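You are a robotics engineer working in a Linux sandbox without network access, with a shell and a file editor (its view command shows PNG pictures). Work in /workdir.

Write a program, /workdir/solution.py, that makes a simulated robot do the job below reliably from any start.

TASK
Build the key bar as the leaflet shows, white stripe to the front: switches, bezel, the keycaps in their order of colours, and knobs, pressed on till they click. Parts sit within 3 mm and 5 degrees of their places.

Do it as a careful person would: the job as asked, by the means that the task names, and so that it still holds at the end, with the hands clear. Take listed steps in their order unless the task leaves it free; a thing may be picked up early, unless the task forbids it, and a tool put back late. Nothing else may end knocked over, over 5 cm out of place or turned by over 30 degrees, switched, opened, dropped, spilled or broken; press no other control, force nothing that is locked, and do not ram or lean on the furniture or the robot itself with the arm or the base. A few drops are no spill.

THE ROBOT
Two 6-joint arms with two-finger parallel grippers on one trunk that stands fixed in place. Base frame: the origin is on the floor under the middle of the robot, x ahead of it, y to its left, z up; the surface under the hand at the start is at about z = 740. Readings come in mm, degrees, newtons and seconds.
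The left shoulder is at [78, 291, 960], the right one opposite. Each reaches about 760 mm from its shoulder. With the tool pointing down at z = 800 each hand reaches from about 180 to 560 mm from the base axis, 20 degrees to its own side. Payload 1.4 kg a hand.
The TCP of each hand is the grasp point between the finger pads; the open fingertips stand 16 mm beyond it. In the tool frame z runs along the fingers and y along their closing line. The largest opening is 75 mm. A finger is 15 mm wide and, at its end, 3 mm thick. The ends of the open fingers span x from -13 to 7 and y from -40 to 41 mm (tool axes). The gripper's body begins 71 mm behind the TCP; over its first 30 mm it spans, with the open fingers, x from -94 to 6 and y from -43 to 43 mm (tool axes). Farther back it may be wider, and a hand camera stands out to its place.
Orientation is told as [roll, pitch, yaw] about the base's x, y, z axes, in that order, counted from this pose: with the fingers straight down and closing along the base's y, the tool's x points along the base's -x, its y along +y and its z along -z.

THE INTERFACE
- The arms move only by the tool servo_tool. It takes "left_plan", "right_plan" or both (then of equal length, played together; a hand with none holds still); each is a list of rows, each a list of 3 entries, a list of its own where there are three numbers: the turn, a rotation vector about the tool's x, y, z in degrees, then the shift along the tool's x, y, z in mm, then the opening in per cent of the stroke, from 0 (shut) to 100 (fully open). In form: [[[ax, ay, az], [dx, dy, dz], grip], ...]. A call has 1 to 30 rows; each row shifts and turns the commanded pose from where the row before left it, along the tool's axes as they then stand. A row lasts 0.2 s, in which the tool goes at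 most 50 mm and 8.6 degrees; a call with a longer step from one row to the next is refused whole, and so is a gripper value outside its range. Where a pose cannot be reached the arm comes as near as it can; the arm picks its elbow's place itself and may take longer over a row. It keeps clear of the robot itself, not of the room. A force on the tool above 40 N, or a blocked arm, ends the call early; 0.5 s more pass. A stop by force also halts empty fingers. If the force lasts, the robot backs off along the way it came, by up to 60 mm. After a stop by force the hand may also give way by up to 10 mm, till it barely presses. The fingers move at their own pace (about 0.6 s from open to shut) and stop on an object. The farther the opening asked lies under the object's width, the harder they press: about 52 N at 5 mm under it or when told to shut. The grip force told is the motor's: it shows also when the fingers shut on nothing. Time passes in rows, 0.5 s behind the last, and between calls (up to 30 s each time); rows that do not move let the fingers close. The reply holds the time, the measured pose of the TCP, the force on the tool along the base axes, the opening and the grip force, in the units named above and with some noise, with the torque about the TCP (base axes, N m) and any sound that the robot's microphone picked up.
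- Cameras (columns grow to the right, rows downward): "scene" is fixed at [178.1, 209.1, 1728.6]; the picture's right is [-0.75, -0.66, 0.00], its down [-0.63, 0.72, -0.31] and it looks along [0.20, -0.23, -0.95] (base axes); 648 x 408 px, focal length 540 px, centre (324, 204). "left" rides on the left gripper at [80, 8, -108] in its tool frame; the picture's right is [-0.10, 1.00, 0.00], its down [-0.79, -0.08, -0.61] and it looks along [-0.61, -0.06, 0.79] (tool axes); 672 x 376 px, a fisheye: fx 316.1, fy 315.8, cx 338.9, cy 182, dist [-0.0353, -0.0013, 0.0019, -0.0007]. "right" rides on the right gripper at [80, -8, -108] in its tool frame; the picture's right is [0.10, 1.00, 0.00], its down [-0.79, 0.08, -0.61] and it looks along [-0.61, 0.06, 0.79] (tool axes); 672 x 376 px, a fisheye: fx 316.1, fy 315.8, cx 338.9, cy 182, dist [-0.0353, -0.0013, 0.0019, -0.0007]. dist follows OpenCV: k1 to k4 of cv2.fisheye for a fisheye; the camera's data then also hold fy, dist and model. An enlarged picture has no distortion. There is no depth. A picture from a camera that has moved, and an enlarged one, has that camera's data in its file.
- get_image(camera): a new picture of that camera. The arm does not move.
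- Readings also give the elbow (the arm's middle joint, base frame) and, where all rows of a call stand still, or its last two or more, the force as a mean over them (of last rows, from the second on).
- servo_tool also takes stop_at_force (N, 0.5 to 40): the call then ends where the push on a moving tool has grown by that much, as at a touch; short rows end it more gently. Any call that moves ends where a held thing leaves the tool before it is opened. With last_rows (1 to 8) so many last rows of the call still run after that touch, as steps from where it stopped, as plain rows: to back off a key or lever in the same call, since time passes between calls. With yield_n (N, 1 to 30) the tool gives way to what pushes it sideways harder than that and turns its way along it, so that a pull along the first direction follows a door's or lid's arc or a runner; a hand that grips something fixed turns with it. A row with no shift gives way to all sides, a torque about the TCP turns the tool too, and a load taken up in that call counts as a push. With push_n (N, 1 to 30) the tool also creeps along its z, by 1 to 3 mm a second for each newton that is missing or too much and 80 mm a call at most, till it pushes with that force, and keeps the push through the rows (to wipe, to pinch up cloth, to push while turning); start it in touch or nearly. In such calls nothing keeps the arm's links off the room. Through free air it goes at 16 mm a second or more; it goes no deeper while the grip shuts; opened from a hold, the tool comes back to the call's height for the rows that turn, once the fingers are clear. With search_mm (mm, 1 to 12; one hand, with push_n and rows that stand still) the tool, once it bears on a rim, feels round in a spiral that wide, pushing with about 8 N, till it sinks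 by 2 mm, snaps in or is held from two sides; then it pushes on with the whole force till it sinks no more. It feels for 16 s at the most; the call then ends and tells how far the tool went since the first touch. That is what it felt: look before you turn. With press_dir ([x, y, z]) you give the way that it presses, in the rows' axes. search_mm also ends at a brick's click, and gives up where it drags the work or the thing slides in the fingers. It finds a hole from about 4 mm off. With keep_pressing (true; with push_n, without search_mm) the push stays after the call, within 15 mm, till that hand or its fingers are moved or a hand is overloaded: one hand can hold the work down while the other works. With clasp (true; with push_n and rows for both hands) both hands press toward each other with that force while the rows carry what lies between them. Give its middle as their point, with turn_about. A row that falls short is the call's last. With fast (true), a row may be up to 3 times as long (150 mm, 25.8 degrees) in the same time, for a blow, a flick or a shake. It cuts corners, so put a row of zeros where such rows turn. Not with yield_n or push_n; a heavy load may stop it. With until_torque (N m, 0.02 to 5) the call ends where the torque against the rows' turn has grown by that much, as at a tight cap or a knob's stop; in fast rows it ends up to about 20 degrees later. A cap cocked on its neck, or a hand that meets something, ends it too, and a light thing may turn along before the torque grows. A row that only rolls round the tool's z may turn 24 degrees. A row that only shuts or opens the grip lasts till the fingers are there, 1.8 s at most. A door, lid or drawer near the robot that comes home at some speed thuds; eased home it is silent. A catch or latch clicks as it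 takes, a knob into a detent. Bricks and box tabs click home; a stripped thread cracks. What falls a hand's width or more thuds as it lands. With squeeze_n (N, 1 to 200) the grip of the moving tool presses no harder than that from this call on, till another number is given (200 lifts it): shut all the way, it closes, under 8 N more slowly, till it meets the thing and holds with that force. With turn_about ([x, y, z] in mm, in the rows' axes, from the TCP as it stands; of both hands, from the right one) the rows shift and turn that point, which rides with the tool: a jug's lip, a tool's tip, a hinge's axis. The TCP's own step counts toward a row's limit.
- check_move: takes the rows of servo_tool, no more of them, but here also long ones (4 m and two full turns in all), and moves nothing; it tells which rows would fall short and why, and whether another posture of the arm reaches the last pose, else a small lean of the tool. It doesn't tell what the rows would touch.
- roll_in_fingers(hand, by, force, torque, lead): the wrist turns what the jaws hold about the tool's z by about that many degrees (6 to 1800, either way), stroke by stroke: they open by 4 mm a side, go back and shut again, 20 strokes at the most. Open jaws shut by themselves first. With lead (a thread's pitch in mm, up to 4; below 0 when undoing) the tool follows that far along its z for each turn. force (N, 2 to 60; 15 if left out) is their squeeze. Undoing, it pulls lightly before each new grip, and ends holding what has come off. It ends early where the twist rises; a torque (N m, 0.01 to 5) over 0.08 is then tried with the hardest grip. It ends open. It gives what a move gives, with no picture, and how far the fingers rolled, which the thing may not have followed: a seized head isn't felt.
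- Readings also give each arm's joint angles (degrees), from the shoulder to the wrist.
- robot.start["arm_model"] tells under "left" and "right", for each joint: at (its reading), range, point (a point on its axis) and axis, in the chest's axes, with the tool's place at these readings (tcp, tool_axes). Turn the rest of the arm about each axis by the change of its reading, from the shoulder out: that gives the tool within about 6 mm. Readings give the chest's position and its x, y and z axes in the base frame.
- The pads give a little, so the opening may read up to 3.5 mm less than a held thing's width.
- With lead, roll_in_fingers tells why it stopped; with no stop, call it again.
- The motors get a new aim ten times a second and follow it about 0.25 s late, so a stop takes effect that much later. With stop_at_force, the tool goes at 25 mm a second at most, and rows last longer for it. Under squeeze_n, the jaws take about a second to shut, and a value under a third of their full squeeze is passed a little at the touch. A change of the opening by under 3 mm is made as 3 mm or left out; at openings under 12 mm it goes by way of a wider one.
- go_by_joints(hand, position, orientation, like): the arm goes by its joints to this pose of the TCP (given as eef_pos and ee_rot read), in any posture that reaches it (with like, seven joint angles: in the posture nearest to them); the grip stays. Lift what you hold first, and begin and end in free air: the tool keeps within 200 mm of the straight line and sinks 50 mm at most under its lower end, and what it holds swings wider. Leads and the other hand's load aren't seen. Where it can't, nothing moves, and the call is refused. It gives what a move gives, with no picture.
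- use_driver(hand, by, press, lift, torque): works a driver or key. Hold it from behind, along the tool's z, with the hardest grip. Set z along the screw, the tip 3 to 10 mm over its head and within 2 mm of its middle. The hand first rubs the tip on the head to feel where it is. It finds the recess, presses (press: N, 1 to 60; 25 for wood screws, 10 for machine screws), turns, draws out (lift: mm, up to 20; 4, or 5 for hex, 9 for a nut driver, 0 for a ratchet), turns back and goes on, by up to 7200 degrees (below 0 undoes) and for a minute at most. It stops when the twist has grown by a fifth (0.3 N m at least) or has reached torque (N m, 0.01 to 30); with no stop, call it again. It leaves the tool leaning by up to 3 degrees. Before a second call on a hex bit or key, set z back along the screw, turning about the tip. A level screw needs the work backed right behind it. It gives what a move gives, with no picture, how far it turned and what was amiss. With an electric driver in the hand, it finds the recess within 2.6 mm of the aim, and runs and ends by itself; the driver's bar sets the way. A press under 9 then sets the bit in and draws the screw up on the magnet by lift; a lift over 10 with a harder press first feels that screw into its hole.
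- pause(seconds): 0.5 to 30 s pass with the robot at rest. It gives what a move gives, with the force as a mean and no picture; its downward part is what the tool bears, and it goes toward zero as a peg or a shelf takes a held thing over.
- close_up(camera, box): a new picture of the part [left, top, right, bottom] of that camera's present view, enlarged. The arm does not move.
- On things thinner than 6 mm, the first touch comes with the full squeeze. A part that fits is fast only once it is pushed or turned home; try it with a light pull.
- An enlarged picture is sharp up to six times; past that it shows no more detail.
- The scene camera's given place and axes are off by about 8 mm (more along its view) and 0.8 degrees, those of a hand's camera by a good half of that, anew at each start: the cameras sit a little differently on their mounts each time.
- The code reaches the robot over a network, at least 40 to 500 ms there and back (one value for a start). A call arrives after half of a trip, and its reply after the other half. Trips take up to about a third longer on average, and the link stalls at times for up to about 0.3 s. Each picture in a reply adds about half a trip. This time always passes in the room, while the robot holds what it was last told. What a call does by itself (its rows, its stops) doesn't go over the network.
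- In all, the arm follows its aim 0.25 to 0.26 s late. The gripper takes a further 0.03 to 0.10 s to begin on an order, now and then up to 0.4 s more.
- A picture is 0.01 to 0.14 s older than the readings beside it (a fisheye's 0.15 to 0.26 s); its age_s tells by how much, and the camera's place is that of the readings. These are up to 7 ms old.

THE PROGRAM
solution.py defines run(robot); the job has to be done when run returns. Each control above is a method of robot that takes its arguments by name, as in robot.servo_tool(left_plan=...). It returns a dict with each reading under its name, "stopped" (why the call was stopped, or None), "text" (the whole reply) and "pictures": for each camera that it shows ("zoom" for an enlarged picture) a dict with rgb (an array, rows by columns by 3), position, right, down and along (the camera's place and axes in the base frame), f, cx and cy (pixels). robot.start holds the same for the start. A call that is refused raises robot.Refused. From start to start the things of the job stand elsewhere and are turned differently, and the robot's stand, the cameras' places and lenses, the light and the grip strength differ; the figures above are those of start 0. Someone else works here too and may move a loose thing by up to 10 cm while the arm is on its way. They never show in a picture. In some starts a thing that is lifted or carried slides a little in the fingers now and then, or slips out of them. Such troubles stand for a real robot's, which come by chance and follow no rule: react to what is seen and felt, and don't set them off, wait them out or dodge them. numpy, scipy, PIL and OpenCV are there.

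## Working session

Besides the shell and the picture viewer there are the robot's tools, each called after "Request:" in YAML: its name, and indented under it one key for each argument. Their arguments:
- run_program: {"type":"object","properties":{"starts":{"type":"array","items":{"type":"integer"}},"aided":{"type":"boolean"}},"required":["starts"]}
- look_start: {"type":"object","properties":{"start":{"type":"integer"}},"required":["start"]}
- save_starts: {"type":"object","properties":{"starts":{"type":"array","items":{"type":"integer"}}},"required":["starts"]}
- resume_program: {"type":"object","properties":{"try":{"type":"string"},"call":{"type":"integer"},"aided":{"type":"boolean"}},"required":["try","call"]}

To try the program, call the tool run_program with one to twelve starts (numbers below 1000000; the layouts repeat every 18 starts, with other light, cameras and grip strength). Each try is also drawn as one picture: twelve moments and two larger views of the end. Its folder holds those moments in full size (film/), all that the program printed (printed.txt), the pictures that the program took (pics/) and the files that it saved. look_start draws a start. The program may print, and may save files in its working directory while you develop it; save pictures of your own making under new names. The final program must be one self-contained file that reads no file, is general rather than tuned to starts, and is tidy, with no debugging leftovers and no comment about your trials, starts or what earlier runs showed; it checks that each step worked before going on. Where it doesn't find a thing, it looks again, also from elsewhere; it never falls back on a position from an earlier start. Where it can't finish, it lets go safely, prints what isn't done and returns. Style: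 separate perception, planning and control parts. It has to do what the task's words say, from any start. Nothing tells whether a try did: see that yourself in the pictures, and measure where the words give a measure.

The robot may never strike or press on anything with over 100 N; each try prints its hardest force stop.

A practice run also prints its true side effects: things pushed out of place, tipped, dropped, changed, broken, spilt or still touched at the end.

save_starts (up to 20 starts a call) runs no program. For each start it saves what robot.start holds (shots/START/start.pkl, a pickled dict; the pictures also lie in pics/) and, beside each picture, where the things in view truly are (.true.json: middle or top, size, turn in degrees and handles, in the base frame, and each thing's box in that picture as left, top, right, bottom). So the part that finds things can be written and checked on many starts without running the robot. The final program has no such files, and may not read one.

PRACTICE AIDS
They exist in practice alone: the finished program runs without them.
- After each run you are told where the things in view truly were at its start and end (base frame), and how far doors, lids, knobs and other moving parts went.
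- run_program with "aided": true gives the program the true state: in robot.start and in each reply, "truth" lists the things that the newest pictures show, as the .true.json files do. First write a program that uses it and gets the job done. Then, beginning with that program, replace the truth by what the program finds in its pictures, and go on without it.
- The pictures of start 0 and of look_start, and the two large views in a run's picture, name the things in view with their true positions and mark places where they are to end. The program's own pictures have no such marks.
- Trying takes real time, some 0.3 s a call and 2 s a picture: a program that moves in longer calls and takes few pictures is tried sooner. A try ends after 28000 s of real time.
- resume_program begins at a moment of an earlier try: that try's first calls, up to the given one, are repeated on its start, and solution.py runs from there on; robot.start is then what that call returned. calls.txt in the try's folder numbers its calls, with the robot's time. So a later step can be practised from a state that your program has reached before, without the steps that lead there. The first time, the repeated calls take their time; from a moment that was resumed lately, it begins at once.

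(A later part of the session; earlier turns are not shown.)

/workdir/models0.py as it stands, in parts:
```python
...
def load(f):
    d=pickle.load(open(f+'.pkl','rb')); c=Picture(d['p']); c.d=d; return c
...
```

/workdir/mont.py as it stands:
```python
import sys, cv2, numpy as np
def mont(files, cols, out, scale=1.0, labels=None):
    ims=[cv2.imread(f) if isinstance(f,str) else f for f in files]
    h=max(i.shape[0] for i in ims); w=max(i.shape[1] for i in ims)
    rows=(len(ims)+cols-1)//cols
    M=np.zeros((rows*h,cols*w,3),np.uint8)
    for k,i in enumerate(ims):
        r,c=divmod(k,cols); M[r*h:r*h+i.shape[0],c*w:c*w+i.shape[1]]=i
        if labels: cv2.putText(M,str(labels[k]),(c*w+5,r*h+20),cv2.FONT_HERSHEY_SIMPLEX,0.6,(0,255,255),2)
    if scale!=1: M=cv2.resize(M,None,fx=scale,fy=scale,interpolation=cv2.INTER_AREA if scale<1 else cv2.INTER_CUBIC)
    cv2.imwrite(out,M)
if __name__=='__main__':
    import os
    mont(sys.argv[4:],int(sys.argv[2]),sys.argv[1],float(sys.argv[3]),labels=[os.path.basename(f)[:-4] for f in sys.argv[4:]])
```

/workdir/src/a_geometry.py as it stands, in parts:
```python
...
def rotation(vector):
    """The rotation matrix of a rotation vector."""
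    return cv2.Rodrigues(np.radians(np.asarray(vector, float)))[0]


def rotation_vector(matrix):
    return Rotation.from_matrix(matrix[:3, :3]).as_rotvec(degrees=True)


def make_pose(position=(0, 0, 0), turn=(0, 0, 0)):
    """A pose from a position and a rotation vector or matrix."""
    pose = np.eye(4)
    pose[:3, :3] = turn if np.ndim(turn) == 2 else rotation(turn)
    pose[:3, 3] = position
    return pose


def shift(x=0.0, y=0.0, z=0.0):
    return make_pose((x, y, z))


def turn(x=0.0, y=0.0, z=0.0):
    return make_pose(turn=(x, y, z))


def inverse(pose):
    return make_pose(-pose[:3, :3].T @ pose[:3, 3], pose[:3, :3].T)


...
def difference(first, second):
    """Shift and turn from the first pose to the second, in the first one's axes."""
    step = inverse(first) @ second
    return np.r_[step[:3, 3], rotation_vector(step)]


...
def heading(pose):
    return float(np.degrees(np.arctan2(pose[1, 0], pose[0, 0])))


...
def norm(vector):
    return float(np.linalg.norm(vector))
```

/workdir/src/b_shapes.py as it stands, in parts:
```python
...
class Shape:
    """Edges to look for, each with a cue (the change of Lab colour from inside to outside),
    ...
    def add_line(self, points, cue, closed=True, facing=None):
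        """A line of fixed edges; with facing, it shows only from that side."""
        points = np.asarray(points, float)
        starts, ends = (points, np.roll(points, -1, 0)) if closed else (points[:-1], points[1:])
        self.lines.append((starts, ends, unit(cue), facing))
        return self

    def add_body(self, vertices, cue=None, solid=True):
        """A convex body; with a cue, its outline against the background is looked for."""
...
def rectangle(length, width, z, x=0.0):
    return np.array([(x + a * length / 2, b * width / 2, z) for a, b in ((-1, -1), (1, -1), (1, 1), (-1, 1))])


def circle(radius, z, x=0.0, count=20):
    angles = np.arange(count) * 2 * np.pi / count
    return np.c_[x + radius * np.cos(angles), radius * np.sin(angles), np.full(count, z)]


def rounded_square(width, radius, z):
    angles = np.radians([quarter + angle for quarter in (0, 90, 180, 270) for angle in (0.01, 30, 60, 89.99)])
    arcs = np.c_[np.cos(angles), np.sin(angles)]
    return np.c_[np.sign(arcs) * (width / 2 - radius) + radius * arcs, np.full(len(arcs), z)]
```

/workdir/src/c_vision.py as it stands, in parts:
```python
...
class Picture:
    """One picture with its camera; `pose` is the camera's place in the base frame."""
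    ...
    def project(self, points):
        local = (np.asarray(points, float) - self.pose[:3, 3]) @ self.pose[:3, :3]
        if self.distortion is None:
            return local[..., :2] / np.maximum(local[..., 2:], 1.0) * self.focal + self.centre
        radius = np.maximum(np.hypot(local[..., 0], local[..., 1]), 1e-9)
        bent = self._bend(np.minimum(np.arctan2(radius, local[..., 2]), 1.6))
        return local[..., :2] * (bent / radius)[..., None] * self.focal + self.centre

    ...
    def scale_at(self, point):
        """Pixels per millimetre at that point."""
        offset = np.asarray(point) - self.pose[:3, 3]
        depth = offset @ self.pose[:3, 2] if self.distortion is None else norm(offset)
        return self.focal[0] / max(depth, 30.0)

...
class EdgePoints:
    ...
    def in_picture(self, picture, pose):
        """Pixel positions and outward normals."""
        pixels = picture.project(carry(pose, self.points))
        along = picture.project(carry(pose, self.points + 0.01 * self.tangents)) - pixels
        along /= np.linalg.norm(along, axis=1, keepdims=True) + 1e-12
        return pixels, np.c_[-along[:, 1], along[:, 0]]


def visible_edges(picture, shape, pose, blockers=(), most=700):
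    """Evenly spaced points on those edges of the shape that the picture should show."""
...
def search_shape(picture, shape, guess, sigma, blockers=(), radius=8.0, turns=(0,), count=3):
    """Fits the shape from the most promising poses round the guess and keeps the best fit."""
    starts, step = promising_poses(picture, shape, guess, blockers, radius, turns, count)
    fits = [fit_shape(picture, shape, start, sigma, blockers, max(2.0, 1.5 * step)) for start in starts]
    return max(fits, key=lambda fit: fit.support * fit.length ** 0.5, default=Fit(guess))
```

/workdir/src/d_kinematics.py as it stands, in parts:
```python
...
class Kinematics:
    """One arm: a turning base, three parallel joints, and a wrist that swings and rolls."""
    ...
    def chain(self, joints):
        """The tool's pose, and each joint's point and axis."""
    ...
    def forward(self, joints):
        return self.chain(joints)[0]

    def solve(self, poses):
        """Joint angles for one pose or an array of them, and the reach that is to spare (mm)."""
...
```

View /workdir/view/a.png

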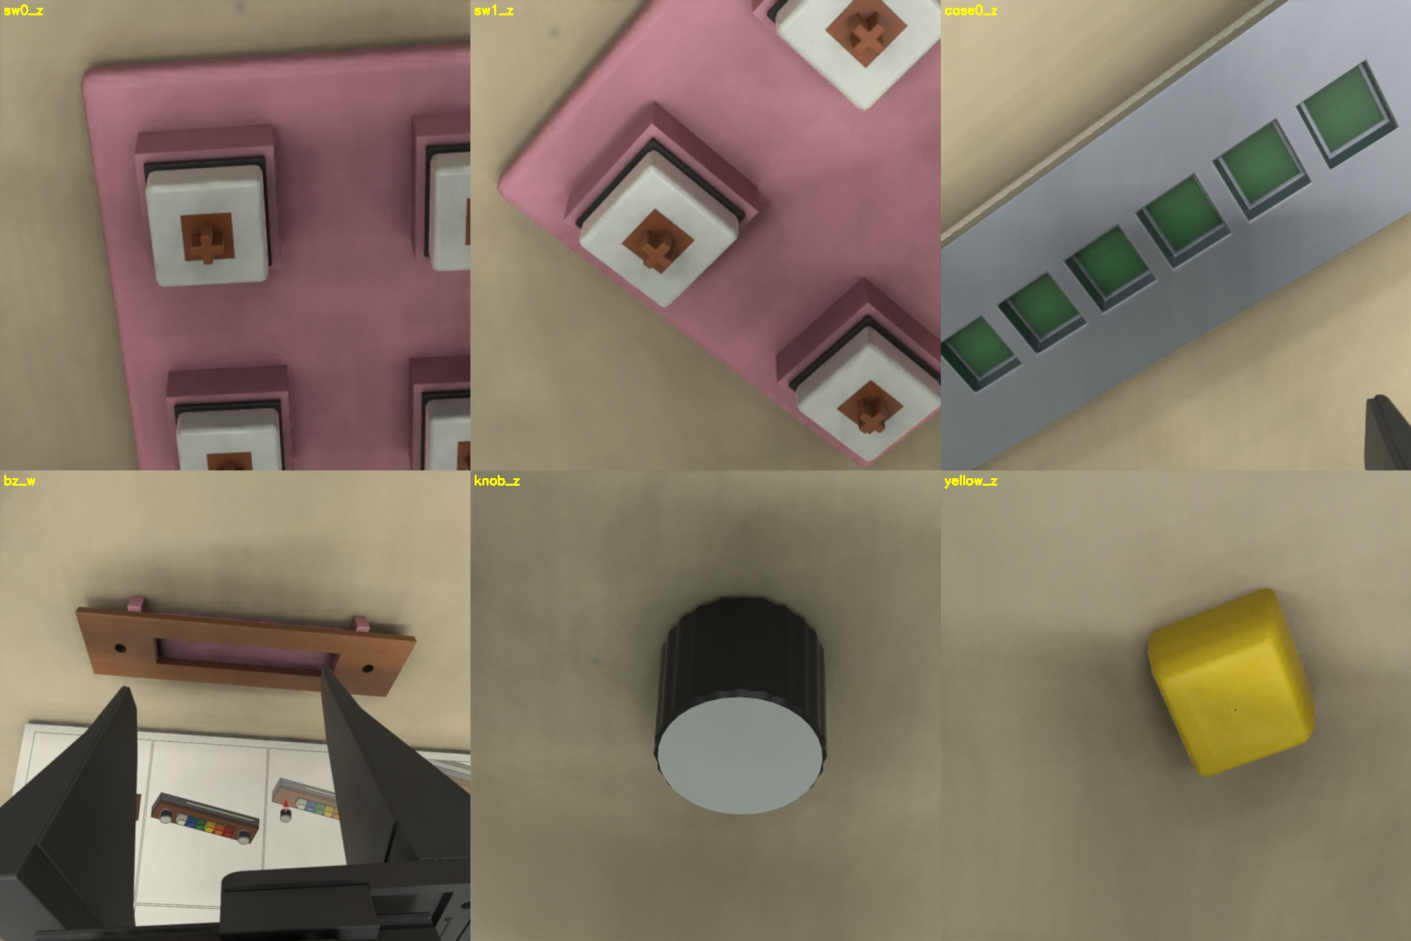

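```bash
cd /workdir; cat > t7.py <<'E'
from models0 import *
import glob
st=pickle.load(open('shots/1/start.pkl','rb'))
for side in('left','right'):
    K=Kinematics(st,side); E=[];TAU=[]
    for f in sorted(glob.glob('runs/006_start1/s*.pkl')):
        d=pickle.load(open(f,'rb'))
        if d['h']!=side: continue
        q=d['q']; T,P,A=K.chain(q)
        tau=np.cross(A,T[:3,3]-P)@np.array(d['F'])/1000+A@np.array(d['tq'])
        E.append(K.solve(d['cmd'])[0]-K.solve(d['T'])[0]); TAU.append(tau)
    if not E: continue
    E=np.array(E);TAU=np.array(TAU); print(side,len(E))
    for j in range(6):
        c=np.polyfit(TAU[:,j],E[:,j],1); print(j,c,'res',np.std(np.polyval(c,TAU[:,j])-E[:,j]).round(3),'std',E[:,j].std().round(2))
print(st['text'])
E
python3 t7.py; sed -n 1,12p runs/007_start1/calls.txt | cut -c1-300
```

```text
left 90
0 [-0.05 -0.14] res 0.169 std 0.17
1 [0.15 0.05] res 0.521 std 0.52
2 [-0.58 -0.26] res 0.456 std 0.54
3 [0.42 0.04] res 0.417 std 0.45
4 [ 0.49 -0.25] res 0.278 std 0.28
5 [-0.54 -0.25] res 0.258 std 0.26
time_s: 0.0
left_eef_pos: [272.6, 42.1, 962.8]
left_ee_rot: [-0.1, -1.0, -0.3]
left_force: [-0.4, 0.8, 0.3]
left_ft_torque: [0.03, 0.03, -0.01]
left_gripper_width: 75.0
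left_grip_force: 0.0
left_joint angles: [45.5, 19.6, 0.0, 85.3, 74.3, 90.7, 45.2]
left_elbow: [136.1, 222.9, 1209.1]
right_eef_pos: [372.8, -195.8, 962.3]
right_ee_rot: [0.9, -0.6, 0.0]
right_force: [0.3, -0.2, -0.2]
right_ft_torque: [-0.01, 0.0, 0.02]
right_gripper_width: 75.0
right_grip_force: 0.0
right_joint angles: [16.0, 21.3, 0.0, 83.1, 74.8, 89.3, 16.0]
right_elbow: [172.0, -268.1, 1206.0]
chest position: [0.0, -0.1, 960.0]
chest axes: [[1.0, -0.0002, 0.0], [0.0002, 1.0, 0.0], [0.0, 0.0, 1.0]]
1 1.8 s servo_tool
2 5.1 s servo_tool
3 5.9 s servo_tool
4 6.7 s servo_tool
5 7.5 s servo_tool
6 8.3 s servo_tool
7 9.1 s servo_tool
8 9.9 s servo_tool
9 10.7 s servo_tool
10 11.5 s servo_tool
11 12.3 s servo_tool
12 13.2 s servo_tool
```

```bash
cd /workdir; cat > src/b_kit.py <<'E'


ANY_CHANGE = (0, 0, 0)
COLOURS = ("red", "orange", "yellow", "green", "blue", "white")
CAP_CUES = dict(red=(0.1, -1, -0.4), orange=(0, -0.7, -0.7), yellow=(-0.1, 0, -1),
                green=(0.1, 1, -0.3), blue=(0.1, -0.2, 1), white=(-0.35, 0.3, 1))
SOCKETS = (np.arange(6) - 2.5) * 19.05
SHAFTS = (-80.0, 80.0)
BAR_LENGTH, BAR_WIDTH, CASE_HEIGHT, BEZEL_THICKNESS = 204.0, 48.0, 20.0, 6.0


def case_shape():
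    """Origin: the middle of the top; the stripe is on the side at -y."""
    shape = Shape().add_line(rectangle(BAR_LENGTH, BAR_WIDTH, 0), (0, 0, 1))
    for x in SOCKETS:
        shape.add_line(rectangle(14.33, 14.33, 0, x), (0.7, 0.6, -0.4))
    for x in SHAFTS:
        shape.add_body([circle(2.96, 0, x), circle(2.96, 16.2, x), circle(2.16, 17, x)], ANY_CHANGE)
    return shape


def bezel_shape():
    """Origin: the middle of the underside."""
    slab = [rectangle(BAR_LENGTH, BAR_WIDTH, z) for z in (0, BEZEL_THICKNESS)]
    shape = Shape().add_body(slab, (0.3, -1, -0.2), solid=False)
    shape.add_line(rectangle(117.2, 20.5, BEZEL_THICKNESS), ANY_CHANGE)
    for x in SHAFTS:
        shape.add_line(circle(3.4, BEZEL_THICKNESS, x), (0.8, 0.3, 0.4))
    return shape


def switch_shape(with_base=False):
    """Origin: the middle of the flange's underside."""
    housing = [rounded_square(*level) for level in
               ((14.55, 0.86, 1.45), (14.55, 0.86, 5.65), (14.15, 0.66, 6.15), (13.15, 0.26, 6.35))]
    shape = Shape().add_body(housing, (-0.7, 0.4, 0.5))
    shape.add_body([rectangle(15.55, 15.55, z) for z in (0, 1.45)], (1, 0, 0))
    shape.add_line(rectangle(6.45, 6.45, 6.45), (0.7, -0.5, -0.5), facing=UP)
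    shape.add_body([rectangle(*arm, z) for arm in ((4, 1.2), (1.2, 4)) for z in (6.35, 10)])
    if with_base:
        shape.add_body([rectangle(13.9, 13.9, z) for z in (-5, 0)], (1, 0, 0))
    return shape


def cap_shape(colour):
    """Origin: the middle of the underside."""
    levels = ((18, 1.47, 0), (17.8, 1.47, 5), (17.04, 1.43, 9), (15.6, 1.4, 12), (14.07, 1.0, 12.85))
    return Shape().add_body([rounded_square(*level) for level in levels], CAP_CUES[colour])


def knob_shape():
    """Origin: the middle of the underside."""
    shape = Shape().add_body([circle(10.9, z, count=40) for z in (0, 15.95)], (1, 0, 0.3))
    return shape.add_line(circle(10.4, 16.5, count=40), (-1, 0, 0), facing=UP)


def gripper_shape(width):
    """In the tool's frame, with the fingers that far apart."""
    outline = [(-36.1, 0, -20), (-4, 0, 16), (7, 0, 16), (7, 2.4, 16.25), (7, 3, 15), (7, 7.65, -11), (7, 15.6, -30)]
    waist = [(7, 0, -11), (7, 7.65, -11), (-28, 0, -11), (-28, 7.65, -11)]
    tip = [(-4, 0, 16), (7, 0, 16), (7, 3, 16), (-4, 3, 16)]
    root = [(7, 0, -56), (7, 27, -56), (-85, 0, -45), (-85, 27, -56)]
    shape = Shape().add_body([rectangle(105, 150, z, -45) for z in (-56, -140)])
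    for side in (-1, 1):
        edge, lower, upper = ((np.array(points) + (0, width / 2, 0)) * (1, side, 1)
                              for points in (outline, tip + waist, waist + root))
        shape.add_line(edge[::-side], (1, 0, 0), closed=False).add_body([lower]).add_body([upper])
    return shape
E
cat > lib.py <<'E'
import pickle, sys, time
for _f in ('a_geometry','b_shapes','b_kit','c_vision','d_kinematics'):
    exec(compile(open(f'/workdir/src/{_f}.py').read(),_f,'exec'))
np.set_printoptions(precision=2,suppress=True,linewidth=170)
_log=None
def log(*a):
    global _log
    if _log is None: _log=open('log.txt','a')
    print(*a,file=_log,flush=True)
def draw(pic,items,k=1,bl=()):
    im=cv2.resize(pic.rgb[...,::-1],None,fx=k,fy=k,interpolation=cv2.INTER_CUBIC)
    for shape,pose in items:
        e=visible_edges(pic,shape,pose,bl,most=250)
        if not len(e): continue
        for p in e.in_picture(pic,pose)[0]*k: cv2.circle(im,(int(p[0]*16-8),int(p[1]*16-8)),14,(255,0,255),-1,cv2.LINE_AA,4)
    return im
def show(name,pic,items=(),bl=()): cv2.imwrite(name+'.png',draw(pic,items,bl=bl))
def P(T): return f'{T[:3,3]} yaw {heading(T):.1f} up {np.degrees(T[:2,2]*np.sign(T[2,2]))}'
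def extra(r): return [l for l in r['text'].split('\n') if l and not l.startswith(('left_','right_','chest','time_s','left joints allow','right joints allow'))]
class H:
    LAG=np.array([[-.25,-1.5,-1.0,-.8,-.5,-.55],[.25,.9,.7,.15,.5,.55]])
    def __init__(s,robot,side,shared):
        s.robot=robot; s.side=side; s.sh=shared; s.K=Kinematics(robot.start,side); s.cmd=s.pose; s.grip=100; s.lag=H.LAG.copy()
        st=pickle.load(open('/workdir/shots/0/start.pkl','rb'))
        s.fish=Picture(st['pictures'][side]); s.stated=inverse(s.read(st))@s.fish.pose; s.mount=s.stated
    def read(s,r): return make_pose(r[s.side+'_eef_pos'],Rotation.from_euler('xyz',r[s.side+'_ee_rot'],degrees=True).as_matrix())@POINTING_DOWN
    @property
    def r(s): return s.sh['r']
    @property
    def pose(s): return s.read(s.r)
    @property
    def width(s): return s.r[s.side+'_gripper_width']
    @property
    def force(s): return np.array(s.r.get(s.side+'_mean force',s.r[s.side+'_force']))
    @property
    def q(s): return s.K.solve(s.pose)[0]
    def play(s,poses,**k):
        rows=[]
        for T in poses:
            d=difference(s.cmd,T); rows.append([d[3:].tolist(),d[:3].tolist(),s.grip]); s.cmd=T
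        for i in range(0,len(rows),30):
            s.sh['r']=s.robot.servo_tool(**{s.side+'_plan':rows[i:i+30]},**k)
        log(f"{s.r['time_s']:.1f}",s.side,k or '','at',s.pose[:3,3],'lag',s.pose[:3,3]-s.cmd[:3,3],'F',s.force,'w',s.width,s.r['stopped'] or '',extra(s.r) or '')
        return s.r
    def line(s,A,B,step=35,ang=7):
        w=rotation_vector(inverse(A)@B); d=B[:3,3]-A[:3,3]; n=int(max(1,np.ceil(norm(d)/step),np.ceil(norm(w)/ang)))
        return [make_pose(A[:3,3]+d*i/n,A[:3,:3]@rotation(w*i/n)) for i in range(1,n+1)]
    def go(s,T,grip=None,step=35,comp=True,**k):
        if grip is not None: s.grip=grip
        q=s.K.solve(T)[0]; dq=q-s.q
        if comp:
            share=np.clip(dq/0.6,-1,1); lag=s.lag.mean(0)+share*(s.lag[1]-s.lag[0])/2
            C=s.K.forward(q+lag)@inverse(s.K.forward(q))@T
        else: C=T
        s.play(s.line(s.cmd,C,step),**k)
        log('    miss',s.pose[:3,3]-T[:3,3],'dq',dq,'e',s.K.solve(s.cmd)[0]-s.q,'qerr',s.q-q)
    def set_grip(s,mm,**k):
        s.grip=float(np.clip(mm/75*100,0,100)); s.play([s.cmd],**k)
    def resync(s,T):
        s.sh['r']=s.robot.go_by_joints(hand=s.side,position=T[:3,3].tolist(),orientation=Rotation.from_matrix((T@POINTING_DOWN)[:3,:3]).as_euler('xyz',degrees=True).tolist()); s.cmd=T
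        log('resync',s.pose[:3,3]-T[:3,3],extra(s.r))
    def look(s,at=None,size=60,box=None):
        s.fish.pose=s.pose@s.mount
        if at is not None:
            u=s.fish.project(at); half=max(size*s.fish.scale_at(at)/2,30); box=[u[0]-half,u[1]-half,u[0]+half,u[1]+half]
        if box is None: d=s.robot.get_image(camera=s.side)['pictures'][s.side]
        else: d=s.robot.close_up(camera=s.side,box=[int(round(b)) for b in box])['pictures']['zoom']
        p=Picture(d); p.pose=s.pose@s.mount@inverse(s.pose@s.stated)@p.pose; p.tool=s.pose; p.width=s.width; p.side=s.side
        return p
    def calibrate(s):
        p=s.look(s.pose[:3,3],125)
        f=search_shape(p,gripper_shape(s.width),s.pose,[8,8,8,.5,.5,.5],radius=10)
        s.mount=inverse(f.pose)@s.pose@s.mount; log('calib',s.side,difference(s.pose,f.pose),f.support)
        show('calib'+s.side,p,[(gripper_shape(s.width),f.pose)])
    @property
    def own(s): return [(gripper_shape(s.width),s.pose)]
def down(p,yaw,tilt=0): return make_pose(p,(0,0,yaw))@POINTING_DOWN@turn(y=-tilt)
def keep(name,p,**k): pickle.dump(dict(rgb=p.rgb,f=p.focal,c=p.centre,dist=p.distortion,pose=p.pose,tool=p.tool,width=p.width,**k),open(name+'.pkl','wb'))
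def back(name):
    d=pickle.load(open(name+'.pkl','rb')); T=d['pose']
    p=Picture(dict(rgb=d['rgb'],f=d['f'][0],fy=d['f'][1],cx=d['c'][0],cy=d['c'][1],dist=d['dist'],position=T[:3,3],right=T[:3,0],down=T[:3,1],along=T[:3,2])); p.tool=d['tool']; p.width=d['width']; p.d=d; return p
def truth(start):
    import json,glob
    out=[]
    for f in sorted(glob.glob(f'/workdir/shots/{start}/pics/*.true.json')):
        d=json.load(open(f)); d=d if isinstance(d,list) else d['things']
        for t in d:
            if not any(t['name']==o['name'] and t['centre']==o['centre'] for o in out): out.append(t)
    return out
def true_pose(t):
    z=dict(case=760,bezel=753,switch=752,keycap=740,knob=740)[t['name'].split()[-1]]
    return make_pose((*t['centre'][:2],z),(0,0,t['yaw']))
E
cat > solution.py <<'E'
exec(open('/workdir/lib.py').read())
def run(robot):
    sh={'r':robot.start}; L=H(robot,'left',sh); R=H(robot,'right',sh)
    tr=truth(0); sws=[true_pose(t) for t in tr if t['name']=='key switch']; case=[true_pose(t) for t in tr if 'case' in t['name']][0]
    L.calibrate(); R.calibrate()
    R.go(down((300,-330,930),0))
    SW=switch_shape(); SWB=switch_shape(True); CS=case_shape()
    sw=sws[0]; yaw=heading(sw)+90
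    grasp=shift(1.5,0,2.5+16)
    L.go(down(sw[:3,3]+(0,0,70),yaw),grip=28/.75)
    for h in (30,12):
        p=L.look(sw[:3,3],70); f=search_shape(p,SW,sw,[5,5,4,2,2,6],L.own,radius=12); sw=f.pose; log('sw',P(sw),f.support); show(f'sw{h}',p,[(SW,sw)],L.own)
        T=sw@turn(z=90)@grasp@POINTING_DOWN
        L.go(shift(z=h)@T)
    p=L.look(sw[:3,3],70); f=search_shape(p,SW,sw,[5,5,4,2,2,6],L.own,radius=5); sw=f.pose; log('sw',P(sw),f.support)
    T=sw@turn(z=90)@grasp@POINTING_DOWN
    L.go(T,step=8)
    p=L.look(sw[:3,3],50); show('pre',p)
    L.set_grip(0,squeeze_n=30)
    p=L.look(sw[:3,3],50); show('shut',p)
    held=inverse(L.pose)@sw
    L.go(shift(z=40)@L.pose)
    p=L.look((L.pose@held)[:3,3],45); f=search_shape(p,SWB,L.pose@held,[2,2,2,3,3,3],L.own,radius=3); show('held',p,[(SWB,f.pose)],L.own); keep('held',p); log('held',difference(L.pose@held,f.pose),f.support); held=inverse(L.pose)@f.pose
    # look at the underside with the other hand
    L.go(down((400,60,900),-90,35))
    R.go(down((380,-130,820),90,38))
    p=R.look((L.pose@held)[:3,3],60); show('under',p); p=R.look(); show('underf',p)
    R.go(down((300,-330,930),0))
    cy=heading(case)
    L.go(down(case[:3,3]+(0,0,80),cy))
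    p=L.look(case[:3,3],260); f=search_shape(p,CS,case,[8,8,8,3,3,5],L.own,radius=14,turns=(-3,0,3)); case=f.pose; log('case',P(case),f.support); show('case',p,[(CS,case)],L.own)
    pickle.dump(dict(case=case,held=held,cmd=L.cmd,mount=L.mount,sw=sw,rm=R.mount),open('/workdir/state.pkl','wb'))
E
python3 -c "
exec(open('lib.py').read())
for t in truth(0): print(t['name'],t['centre'],t['yaw'])"
```

```text
key bar case [389.0, 25.0, 758.0] -47.0
wooden bezel [574.0, 166.0, 756.0] -97.0
key switch [377.0, 280.0, 755.0] -116.0
key switch [361.0, 248.0, 755.0] -116.0
key switch [346.0, 216.0, 755.0] -116.0
key switch [411.0, 264.0, 755.0] -116.0
key switch [395.0, 232.0, 755.0] -116.0
key switch [380.0, 199.0, 755.0] -116.0
red keycap [464.0, -169.0, 746.0] -122.0
orange keycap [317.0, -228.0, 746.0] 87.0
yellow keycap [536.0, -155.0, 746.0] -117.0
green keycap [425.0, -92.0, 746.0] -96.0
blue keycap [330.0, -147.0, 746.0] -76.0
white keycap [381.0, -238.0, 746.0] -57.0
black volume knob [597.0, -71.0, 748.0] -78.0
black volume knob [581.0, -190.0, 748.0] -119.0
```

Request:
run_program:
  starts: [0]

```text
start 0: the program crashed; ended at 23 s after 22 calls; force stops 0; side effects: keys holder is still touched; picture: runs/008_start0/film.png
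truly, at the start (base frame, mm): key bar case middle [389.0, 25.0, 758.0], turned -47.0 degrees; wooden bezel middle [574.0, 166.0, 756.0], turned -97.0 degrees; key switch middle [377.0, 280.0, 755.0], turned -116.0 degrees; key switch middle [361.0, 248.0, 755.0], turned -116.0 degrees; key switch middle [346.0, 216.0, 755.0], turned -116.0 degrees; key switch middle [411.0, 264.0, 755.0], turned -116.0 degrees; key switch middle [395.0, 232.0, 755.0], turned -116.0 degrees; key switch middle [380.0, 199.0, 755.0], turned -116.0 degrees; red keycap middle [464.0, -169.0, 746.0], turned -122.0 degrees; orange keycap middle [317.0, -228.0, 746.0], turned 87.0 degrees; yellow keycap middle [536.0, -155.0, 746.0], turned -117.0 degrees; green keycap middle [425.0, -92.0, 746.0], turned -96.0 degrees; blue keycap middle [330.0, -147.0, 746.0], turned -76.0 degrees; white keycap middle [381.0, -238.0, 746.0], turned -57.0 degrees; black volume knob middle [597.0, -71.0, 748.0], turned -78.0 degrees; black volume knob middle [581.0, -190.0, 748.0], turned -119.0 degrees
truly, at the end (base frame, mm): key bar case middle [389.0, 25.0, 758.0], turned -47.0 degrees; wooden bezel middle [574.0, 166.0, 756.0], turned -97.0 degrees; key switch middle [462.0, 304.0, 747.0], turned -31.0 degrees; key switch middle [435.0, 251.0, 748.0], turned -141.0 degrees; key switch middle [349.0, 188.0, 757.0], turned -130.0 degrees; key switch middle [419.0, 225.0, 757.0], turned -131.0 degrees; key switch middle [401.0, 195.0, 755.0], turned -125.0 degrees; key switch middle [384.0, 124.0, 748.0], turned -94.0 degrees; red keycap middle [464.0, -169.0, 746.0], turned -122.0 degrees; orange keycap middle [317.0, -228.0, 746.0], turned 87.0 degrees; yellow keycap middle [536.0, -155.0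, 746.0], turned -117.0 degrees; green keycap middle [425.0, -92.0, 746.0], turned -96.0 degrees; blue keycap middle [330.0, -147.0, 746.0], turned -76.0 degrees; white keycap middle [381.0, -238.0, 746.0], turned -57.0 degrees; black volume knob middle [597.0, -71.0, 748.0], turned -78.0 degrees; black volume knob middle [581.0, -190.0, 748.0], turned -119.0 degrees
Traceback (most recent call last):
  File "solution.py", line 31, in run
    p=L.look(case[:3,3],260); f=search_shape(p,CS,case,[8,8,8,3,3,5],L.own,radius=14,turns=(-3,0,3)); case=f.pose; log('case',P(case),f.support); show('case',p,[(CS,case)],L.own)
  File "<string>", line 67, in look
Refused: -120 is not a number from 0 to 672
```

```bash
cd /workdir; d=$(ls -d runs/* | tail -1); cat $d/log.txt; python3 mont.py view/a.png 3 0.7 $d/{sw12,pre,shut,held,under,case}.png
```

```text
calib left [-2.58 -4.58  1.17  0.04 -0.13 -0.09] 0.8059964726631393
calib right [-0.12  0.37 -4.43  0.09 -0.28 -0.03] 0.7816666666666666
2.5 right  at [ 300.2 -330.4  935. ] lag [-0.05  2.57  2.22] F [-0.1 -0.1  0. ] w 75.1  
    miss [ 0.2 -0.4  5. ] dq [-32.64  -4.04  21.28 -16.56   0.67 -32.64] e [-0.36  0.2   0.32 -0.48  0.28 -0.27] qerr [ 0.11 -1.7   0.38 -0.32  0.22 -0.28]
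4.5 left  at [374.9 280.9 820.6] lag [1.21 0.22 6.06] F [-0.2 -0.4  1.6] w 28.1  
    miss [-2.1  0.9 -1.4] dq [-21.49  17.66  16.23 -33.47  -0.68 -47.39] e [-0.18  1.07  0.03 -0.4  -0.53 -0.28] qerr [-0.07 -0.17  0.67 -0.4   0.03 -0.27]
sw [372.11 281.59 751.15] yaw -116.0 up [3.87 1.27] 0.9887820512820513
5.8 left  at [374.9 281.5 798. ] lag [-3.42  0.17  0.47] F [-2.4 -1.   0.4] w 28.1  
    miss [ 0.19  0.16 -1.53] dq [-0.84  5.56 -2.61  0.69 -1.66 -0.81] e [-0.37  0.58 -0.93  0.27 -0.72 -0.27] qerr [ 0.12  0.32 -0.07 -0.12  0.22 -0.28]
sw [374.19 281.71 751.94] yaw -115.8 up [3.86 0.72] 0.9035369774919614
7.0 left  at [376.5 281.7 781.6] lag [ 2.13 -0.02  5.66] F [-0.4 -0.2  0.7] w 28.1  
    miss [-0.29  0.41 -0.72] dq [ 0.07  2.32  0.39 -2.8   0.31  0.76] e [ 0.14  0.8   0.36 -0.71  0.31  0.44] qerr [-0.11  0.1   0.05 -0.09 -0.05  0.11]
sw [374.32 281.97 751.38] yaw -115.8 up [3.54 0.72] 0.9354838709677419
8.3 left  at [374.  281.2 766.6] lag [ 1.77 -0.9   3.88] F [-0.7  0.1  0.8] w 28.1  
    miss [-2.81 -0.35 -3.17] dq [ 0.08  1.35  0.92 -2.64  0.09 -0.13] e [ 0.01  0.67  0.09 -0.25  0.19 -0.27] qerr [ 0.03  0.23  0.61 -0.55 -0.12  0.14]
10.0 left {'squeeze_n': 30} at [373.9 281.5 765.9] lag [ 1.67 -0.6   3.18] F [-0.1  -0.09  1.16] w 17.3  
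11.2 left  at [379.9 280.7 807.1] lag [-3.74  0.17 -9.58] F [-0.3 -0.4 -2.4] w 17.3  
    miss [ 6.  -0.8  1.2] dq [ 0.   -5.28 -2.18  7.46  0.    0.  ] e [ 0.   -1.09 -0.96  1.27  0.06 -0.07] qerr [-0.   -0.41 -0.04 -1.12 -0.06  0.07]
held [ 0.51  1.71 -0.85  0.31 -0.82 -0.58] 0.7279411764705882
12.9 left  at [389.  210.2 843.7] lag [-18.15 157.47 -73.22] F [-1.   1.1 -0.1] w 0.0 stopped in row 4 (left hand): the held thing left the tool; the commanded pose is now the measured one ['stopped in row 4 (left hand): the held thing left the tool; the commanded pose is now the measured one']
    miss [-11.  150.2 -56.3] dq [ 22.32  -9.62  -6.9   -3.87 -29.44 -36.69] e [ 13.97  -3.19  -9.25  -3.01 -21.06 -26.18] qerr [-13.72   1.69   8.25   2.21  20.55  25.63]
16.4 right  at [ 371.  -130.8  816. ] lag [-4.54 -2.31  3.06] F [-3.4 -1.   0.4] w 75.1  
    miss [-9.  -0.8 -4. ] dq [ 23.78  19.65   7.18 -38.68 -36.12 -61.57] e [-0.01  1.16 -0.71 -0.64 -0.37 -0.88] qerr [ 0.26 -0.26  1.41 -0.16 -0.13  0.33]
20.3 right  at [ 303.2 -328.7  938.7] lag [-1.55  3.92 -0.97] F [-2.6  0.9 -1.4] w 75.1  
    miss [3.2 1.3 8.7] dq [-24.01 -17.72  -9.03  39.14  36.01  61.56] e [-0.48  0.26 -0.5   0.09  0.61  0.12] qerr [ 0.23 -1.76 -0.5   0.06 -0.11  0.43]
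22.7 left  at [366.9 195.7 768.7] lag [-23.4  172.94 -68.59] F [-0.6  0.7  2. ] w 0.0  
    miss [-22.1 170.7 -71.3] dq [ 26.29  26.8  -42.81  22.04   9.74  24.84] e [ 21.58  -8.7  -10.38  -7.24  -4.82 -22.9 ] qerr [-21.33   9.6    9.38   7.39   5.32  23.45][ WARN:0@0.045] global loadsave.cpp:275 findDecoder imread_('runs/008_start0/case.png'): can't open/read file: check file path/integrity
Traceback (most recent call last):
  File "/workdir/mont.py", line 14, in <module>
    mont(sys.argv[4:],int(sys.argv[2]),sys.argv[1],float(sys.argv[3]),labels=[os.path.basename(f)[:-4] for f in sys.argv[4:]])
    ~~~~^^^^^^^^^^^^^^^^^^^^^^^^^^^^^^^^^^^^^^^^^^^^^^^^^^^^^^^^^^^^^^^^^^^^^^^^^^^^^^^^^^^^^^^^^^^^^^^^^^^^^^^^^^^^^^^^^^^^^^
  File "/workdir/mont.py", line 4, in mont
    h=max(i.shape[0] for i in ims); w=max(i.shape[1] for i in ims)
  File "/workdir/mont.py", line 4, in <genexpr>
    h=max(i.shape[0] for i in ims); w=max(i.shape[1] for i in ims)
          ^^^^^^^
AttributeError: 'NoneType' object has no attribute 'shape'
```

View /workdir/view/a.png

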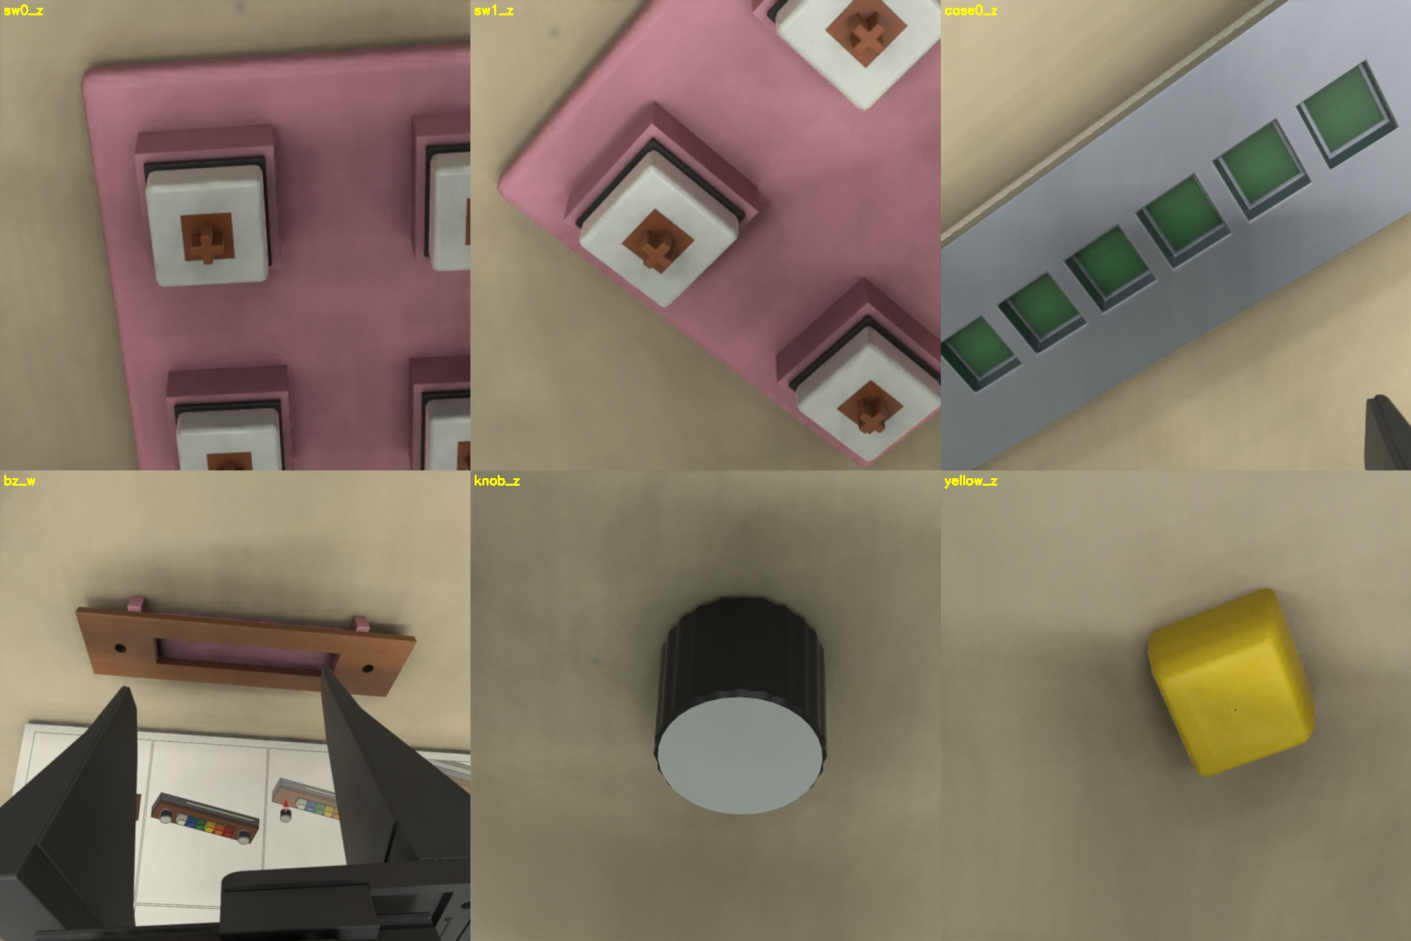

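```bash
cd /workdir; d=$(ls -d runs/* | tail -1); python3 mont.py view/a.png 3 0.7 $d/{calibleft,sw30,sw12,pre,shut,held}.png
```

```text
(no output)
```

View /workdir/view/a.png

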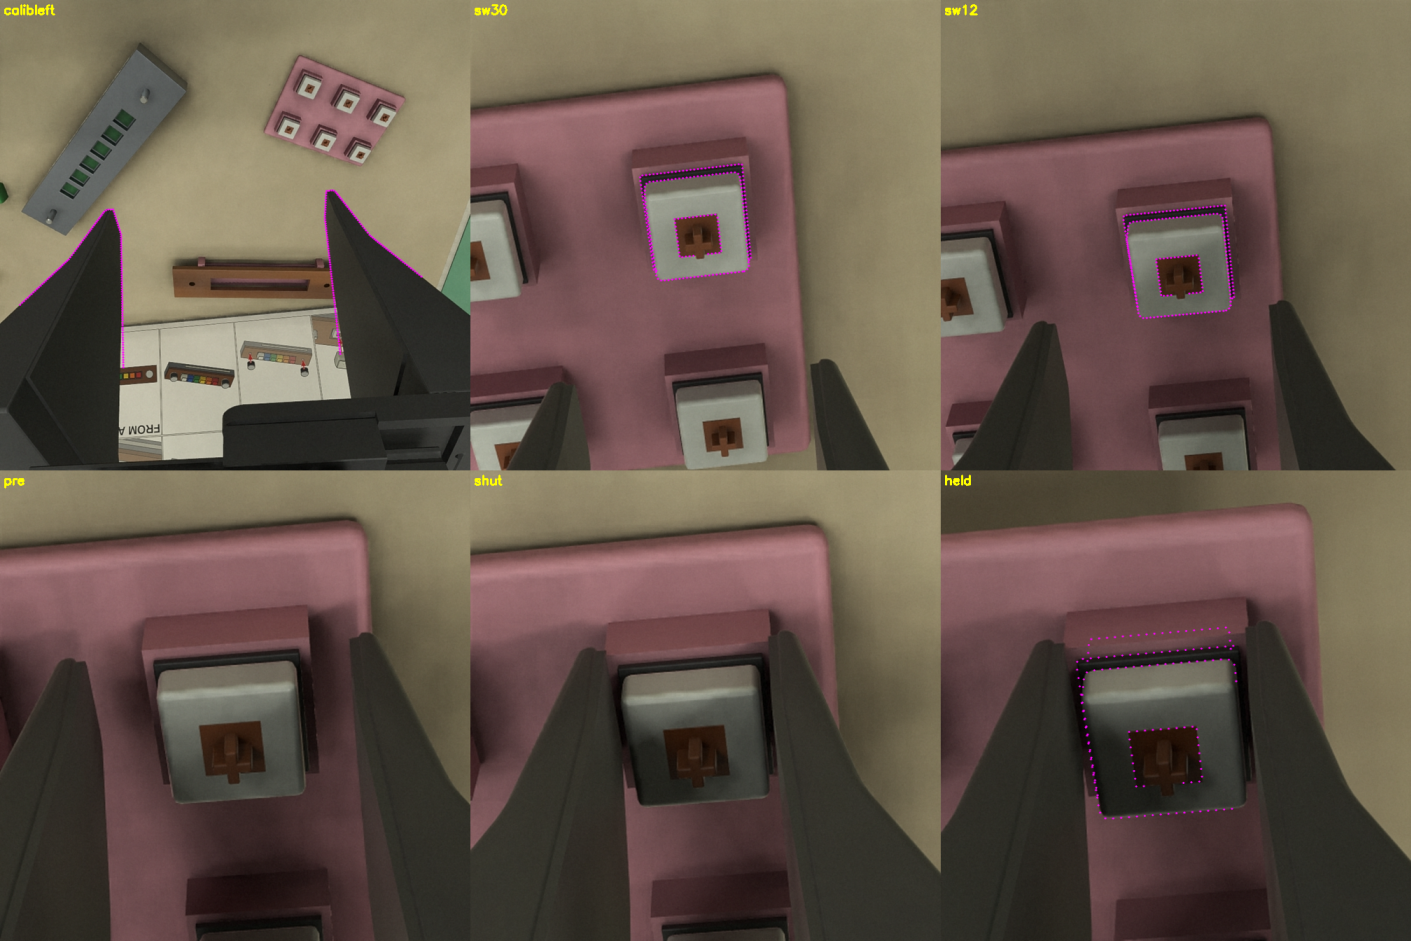

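```bash
cd /workdir
python3 - <<'E'
s=open('/workdir/lib.py').read()
s=s.replace("""            s.sh['r']=s.robot.servo_tool(**{s.side+'_plan':rows[i:i+30]},**k)
""","""            s.sh['r']=s.robot.servo_tool(**{s.side+'_plan':rows[i:i+30]},**k)
            if 'now the measured' in s.r['text']: s.cmd=s.pose; break
""")
s=s.replace("""    def set_grip(""","""    def settle(s,T,tol=(1,1,1),tries=5,back=(0,0,12),step=20):
        for i in range(tries):
            s.go(T,step=step)
            if (np.abs(s.pose[:3,3]-T[:3,3])<tol).all(): return True
            if i<tries-1: s.go(shift(*back)@T)
    def set_grip(""")
s=s.replace("box=[u[0]-half,u[1]-half,u[0]+half,u[1]+half]","half=min(half,187); u=np.clip(u,half,s.fish.size-half); box=[u[0]-half,u[1]-half,u[0]+half,u[1]+half]")
open('/workdir/lib.py','w').write(s)
s=open('/workdir/solution.py').read()
s=s.replace("L.go(T,step=8)","L.settle(T,(2,2,1.3))").replace("    p=L.look(sw[:3,3],50); show('shut',p)\n","    p=L.look(sw[:3,3],50); show('shut',p)\n    if L.width>16: return\n")
open('/workdir/solution.py','w').write(s)
E
```

```text
(no output)
```

Request:
run_program:
  starts: [0]

```text
start 0: the program ran to its end; ended at 28 s after 26 calls; force stops 0; side effects: keys switch0 is still touched; picture: runs/009_start0/film.png
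truly, at the start (base frame, mm): key bar case middle [389.0, 25.0, 758.0], turned -47.0 degrees; wooden bezel middle [574.0, 166.0, 756.0], turned -97.0 degrees; key switch middle [377.0, 280.0, 755.0], turned -116.0 degrees; key switch middle [361.0, 248.0, 755.0], turned -116.0 degrees; key switch middle [346.0, 216.0, 755.0], turned -116.0 degrees; key switch middle [411.0, 264.0, 755.0], turned -116.0 degrees; key switch middle [395.0, 232.0, 755.0], turned -116.0 degrees; key switch middle [380.0, 199.0, 755.0], turned -116.0 degrees; red keycap middle [464.0, -169.0, 746.0], turned -122.0 degrees; orange keycap middle [317.0, -228.0, 746.0], turned 87.0 degrees; yellow keycap middle [536.0, -155.0, 746.0], turned -117.0 degrees; green keycap middle [425.0, -92.0, 746.0], turned -96.0 degrees; blue keycap middle [330.0, -147.0, 746.0], turned -76.0 degrees; white keycap middle [381.0, -238.0, 746.0], turned -57.0 degrees; black volume knob middle [597.0, -71.0, 748.0], turned -78.0 degrees; black volume knob middle [581.0, -190.0, 748.0], turned -119.0 degrees
truly, at the end (base frame, mm): key bar case middle [389.0, 25.0, 758.0], turned -47.0 degrees; wooden bezel middle [574.0, 166.0, 756.0], turned -97.0 degrees; key switch middle [390.0, 18.0, 823.0], turned -136.0 degrees; key switch middle [361.0, 248.0, 755.0], turned -115.0 degrees; key switch middle [346.0, 216.0, 755.0], turned -115.0 degrees; key switch middle [411.0, 264.0, 755.0], turned -115.0 degrees; key switch middle [395.0, 232.0, 755.0], turned -116.0 degrees; key switch middle [380.0, 199.0, 755.0], turned -115.0 degrees; red keycap middle [464.0, -169.0, 746.0], turned -122.0 degrees; orange keycap middle [317.0, -228.0, 746.0], turned 87.0 degrees; yellow keycap middle [536.0, -155.0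, 746.0], turned -117.0 degrees; green keycap middle [425.0, -92.0, 746.0], turned -96.0 degrees; blue keycap middle [330.0, -147.0, 746.0], turned -76.0 degrees; white keycap middle [381.0, -238.0, 746.0], turned -57.0 degrees; black volume knob middle [597.0, -71.0, 748.0], turned -78.0 degrees; black volume knob middle [581.0, -190.0, 748.0], turned -119.0 degrees
```

```bash
cd /workdir; d=$(ls -d runs/* | tail -1); tail -n +11 $d/log.txt; python3 mont.py view/a.png 3 0.7 $d/{pre,shut,held,under,underf,case}.png
```

```text
7.0 left  at [374.9 281.3 781. ] lag [ 1.69 -0.05  5.71] F [ 0.2 -0.1  0.8] w 28.1  
    miss [-1.4   0.11 -0.87] dq [ 0.21  2.26  0.46 -3.01  0.3   0.85] e [ 0.16  1.04  0.01 -0.44  0.4   0.56] qerr [-0.07 -0.14  0.49 -0.36 -0.15 -0.01]
sw [374.58 281.57 751.49] yaw -115.8 up [3.56 0.76] 0.9368932038834952
8.1 left  at [376.3 281.9 768.1] lag [-0.74  0.41  3.74] F [-1.3  0.   0.8] w 28.1  
    miss [-0.78  0.73 -1.78] dq [ 0.12  1.7   0.14 -2.09  0.29  0.15] e [ 0.19  0.65 -0.07 -0.61  0.34  0.32] qerr [-0.15  0.25  0.12 -0.19 -0.1  -0.18]
9.0 left  at [381.4 280.7 784.5] lag [-6.27  0.8  -8.1 ] F [ 0.7 -0.2 -1.3] w 28.1  
    miss [ 4.32 -0.47  2.62] dq [ 0.15 -1.89 -0.67  2.38  0.1   0.18] e [ 0.06 -0.95 -0.92  0.64  0.13  0.32] qerr [ 0.   -0.55 -0.08 -0.49 -0.05 -0.15]
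10.0 left  at [374.  281.4 766.2] lag [ 1.57 -0.25  3.38] F [-1.9  0.6  1.3] w 28.1  
    miss [-3.08  0.23 -3.68] dq [-0.    2.19  0.63 -1.7   0.05  0.15] e [-0.02  0.78 -0.22  0.1   0.05  0.25] qerr [ 0.02  0.12  0.92 -0.9  -0.01 -0.11]
10.8 left  at [380.1 280.6 784.6] lag [-7.6   0.47 -7.99] F [ 0.6  0.3 -1.4] w 28.1  
    miss [ 3.02 -0.57  2.72] dq [-0.02 -1.76 -1.48  3.09  0.01  0.11] e [-0.   -0.56 -1.52  1.04  0.13  0.16] qerr [-0.01 -0.94  0.52 -0.89 -0.12 -0.06]
11.9 left  at [378.5 281.2 768.9] lag [ 0.37 -0.11  4.2 ] F [0.9 0.4 1.1] w 28.1  
    miss [ 1.42  0.03 -0.98] dq [ 0.01  2.58  0.03 -1.3   0.12  0.06] e [ 0.05  0.76 -0.05 -0.44  0.16  0.15] qerr [-0.05  0.14 -0.05 -0.36 -0.05 -0.09]
13.7 left {'squeeze_n': 30} at [378.3 280.9 768.9] lag [ 0.17 -0.41  4.2 ] F [-0.55  0.46  0.95] w 13.5  
15.0 left  at [385.8 281.5 813.7] lag [-2.11  1.53 -6.16] F [-1.   0.1 -1. ] w 13.5  
    miss [7.5 0.6 4.8] dq [ 0.   -5.16 -2.3   7.46  0.    0.  ] e [ 0.25 -0.67 -0.63  0.85  0.06  0.07] qerr [-0.25 -0.83 -0.37 -0.7  -0.06 -0.07]
held [-0.5   0.57  0.26 -3.57 -1.11 -0.53] 0.6987951807228916
18.2 left  at [403.7  58.5 915. ] lag [-3.45  5.77 -1.92] F [-3.1  1.6 -0.9] w 13.5  
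    miss [ 3.7 -1.5 15. ] dq [ 22.71  -9.19  -5.62  -4.73 -29.13 -36.59] e [ 0.26  0.64 -1.02 -0.3  -0.6  -0.43] qerr [-0.01 -2.14  0.02 -0.5   0.1  -0.12]
21.6 right  at [ 371.6 -132.   813.9] lag [-3.94 -3.51  0.96] F [-1.7  0.   1. ] w 75.1  
    miss [-8.4 -2.  -6.1] dq [ 23.76  19.73   7.05 -38.62 -36.22 -61.69] e [ 0.15  0.91 -0.9  -0.19 -0.49 -0.68] qerr [ 0.1  -0.01  1.6  -0.61 -0.01  0.13]
25.4 right  at [ 303.2 -330.6  936.7] lag [-1.55  2.02 -2.97] F [-2.   0.4 -0.2] w 75.1  
    miss [ 3.2 -0.6  6.7] dq [-23.85 -17.98  -9.22  39.59  35.9   61.77] e [-0.16  0.05 -0.76  0.47  0.52  0.44] qerr [-0.09 -1.55 -0.24 -0.32 -0.02  0.11]
27.9 left  at [390.9  23.2 839.3] lag [0.6  0.44 2.01] F [-3.1  3.7  0.1] w 13.5  
    miss [ 1.9 -1.8 -0.7] dq [ 12.56  30.62 -34.39  24.74  30.38  50.75] e [ 0.31  1.08 -1.35  1.11  0.69  0.51] qerr [-0.06 -0.18  0.35 -0.96 -0.19  0.04]
case [385.17  32.8  761.98] yaw -48.0 up [ 3.07 -0.92] 0.93125
```

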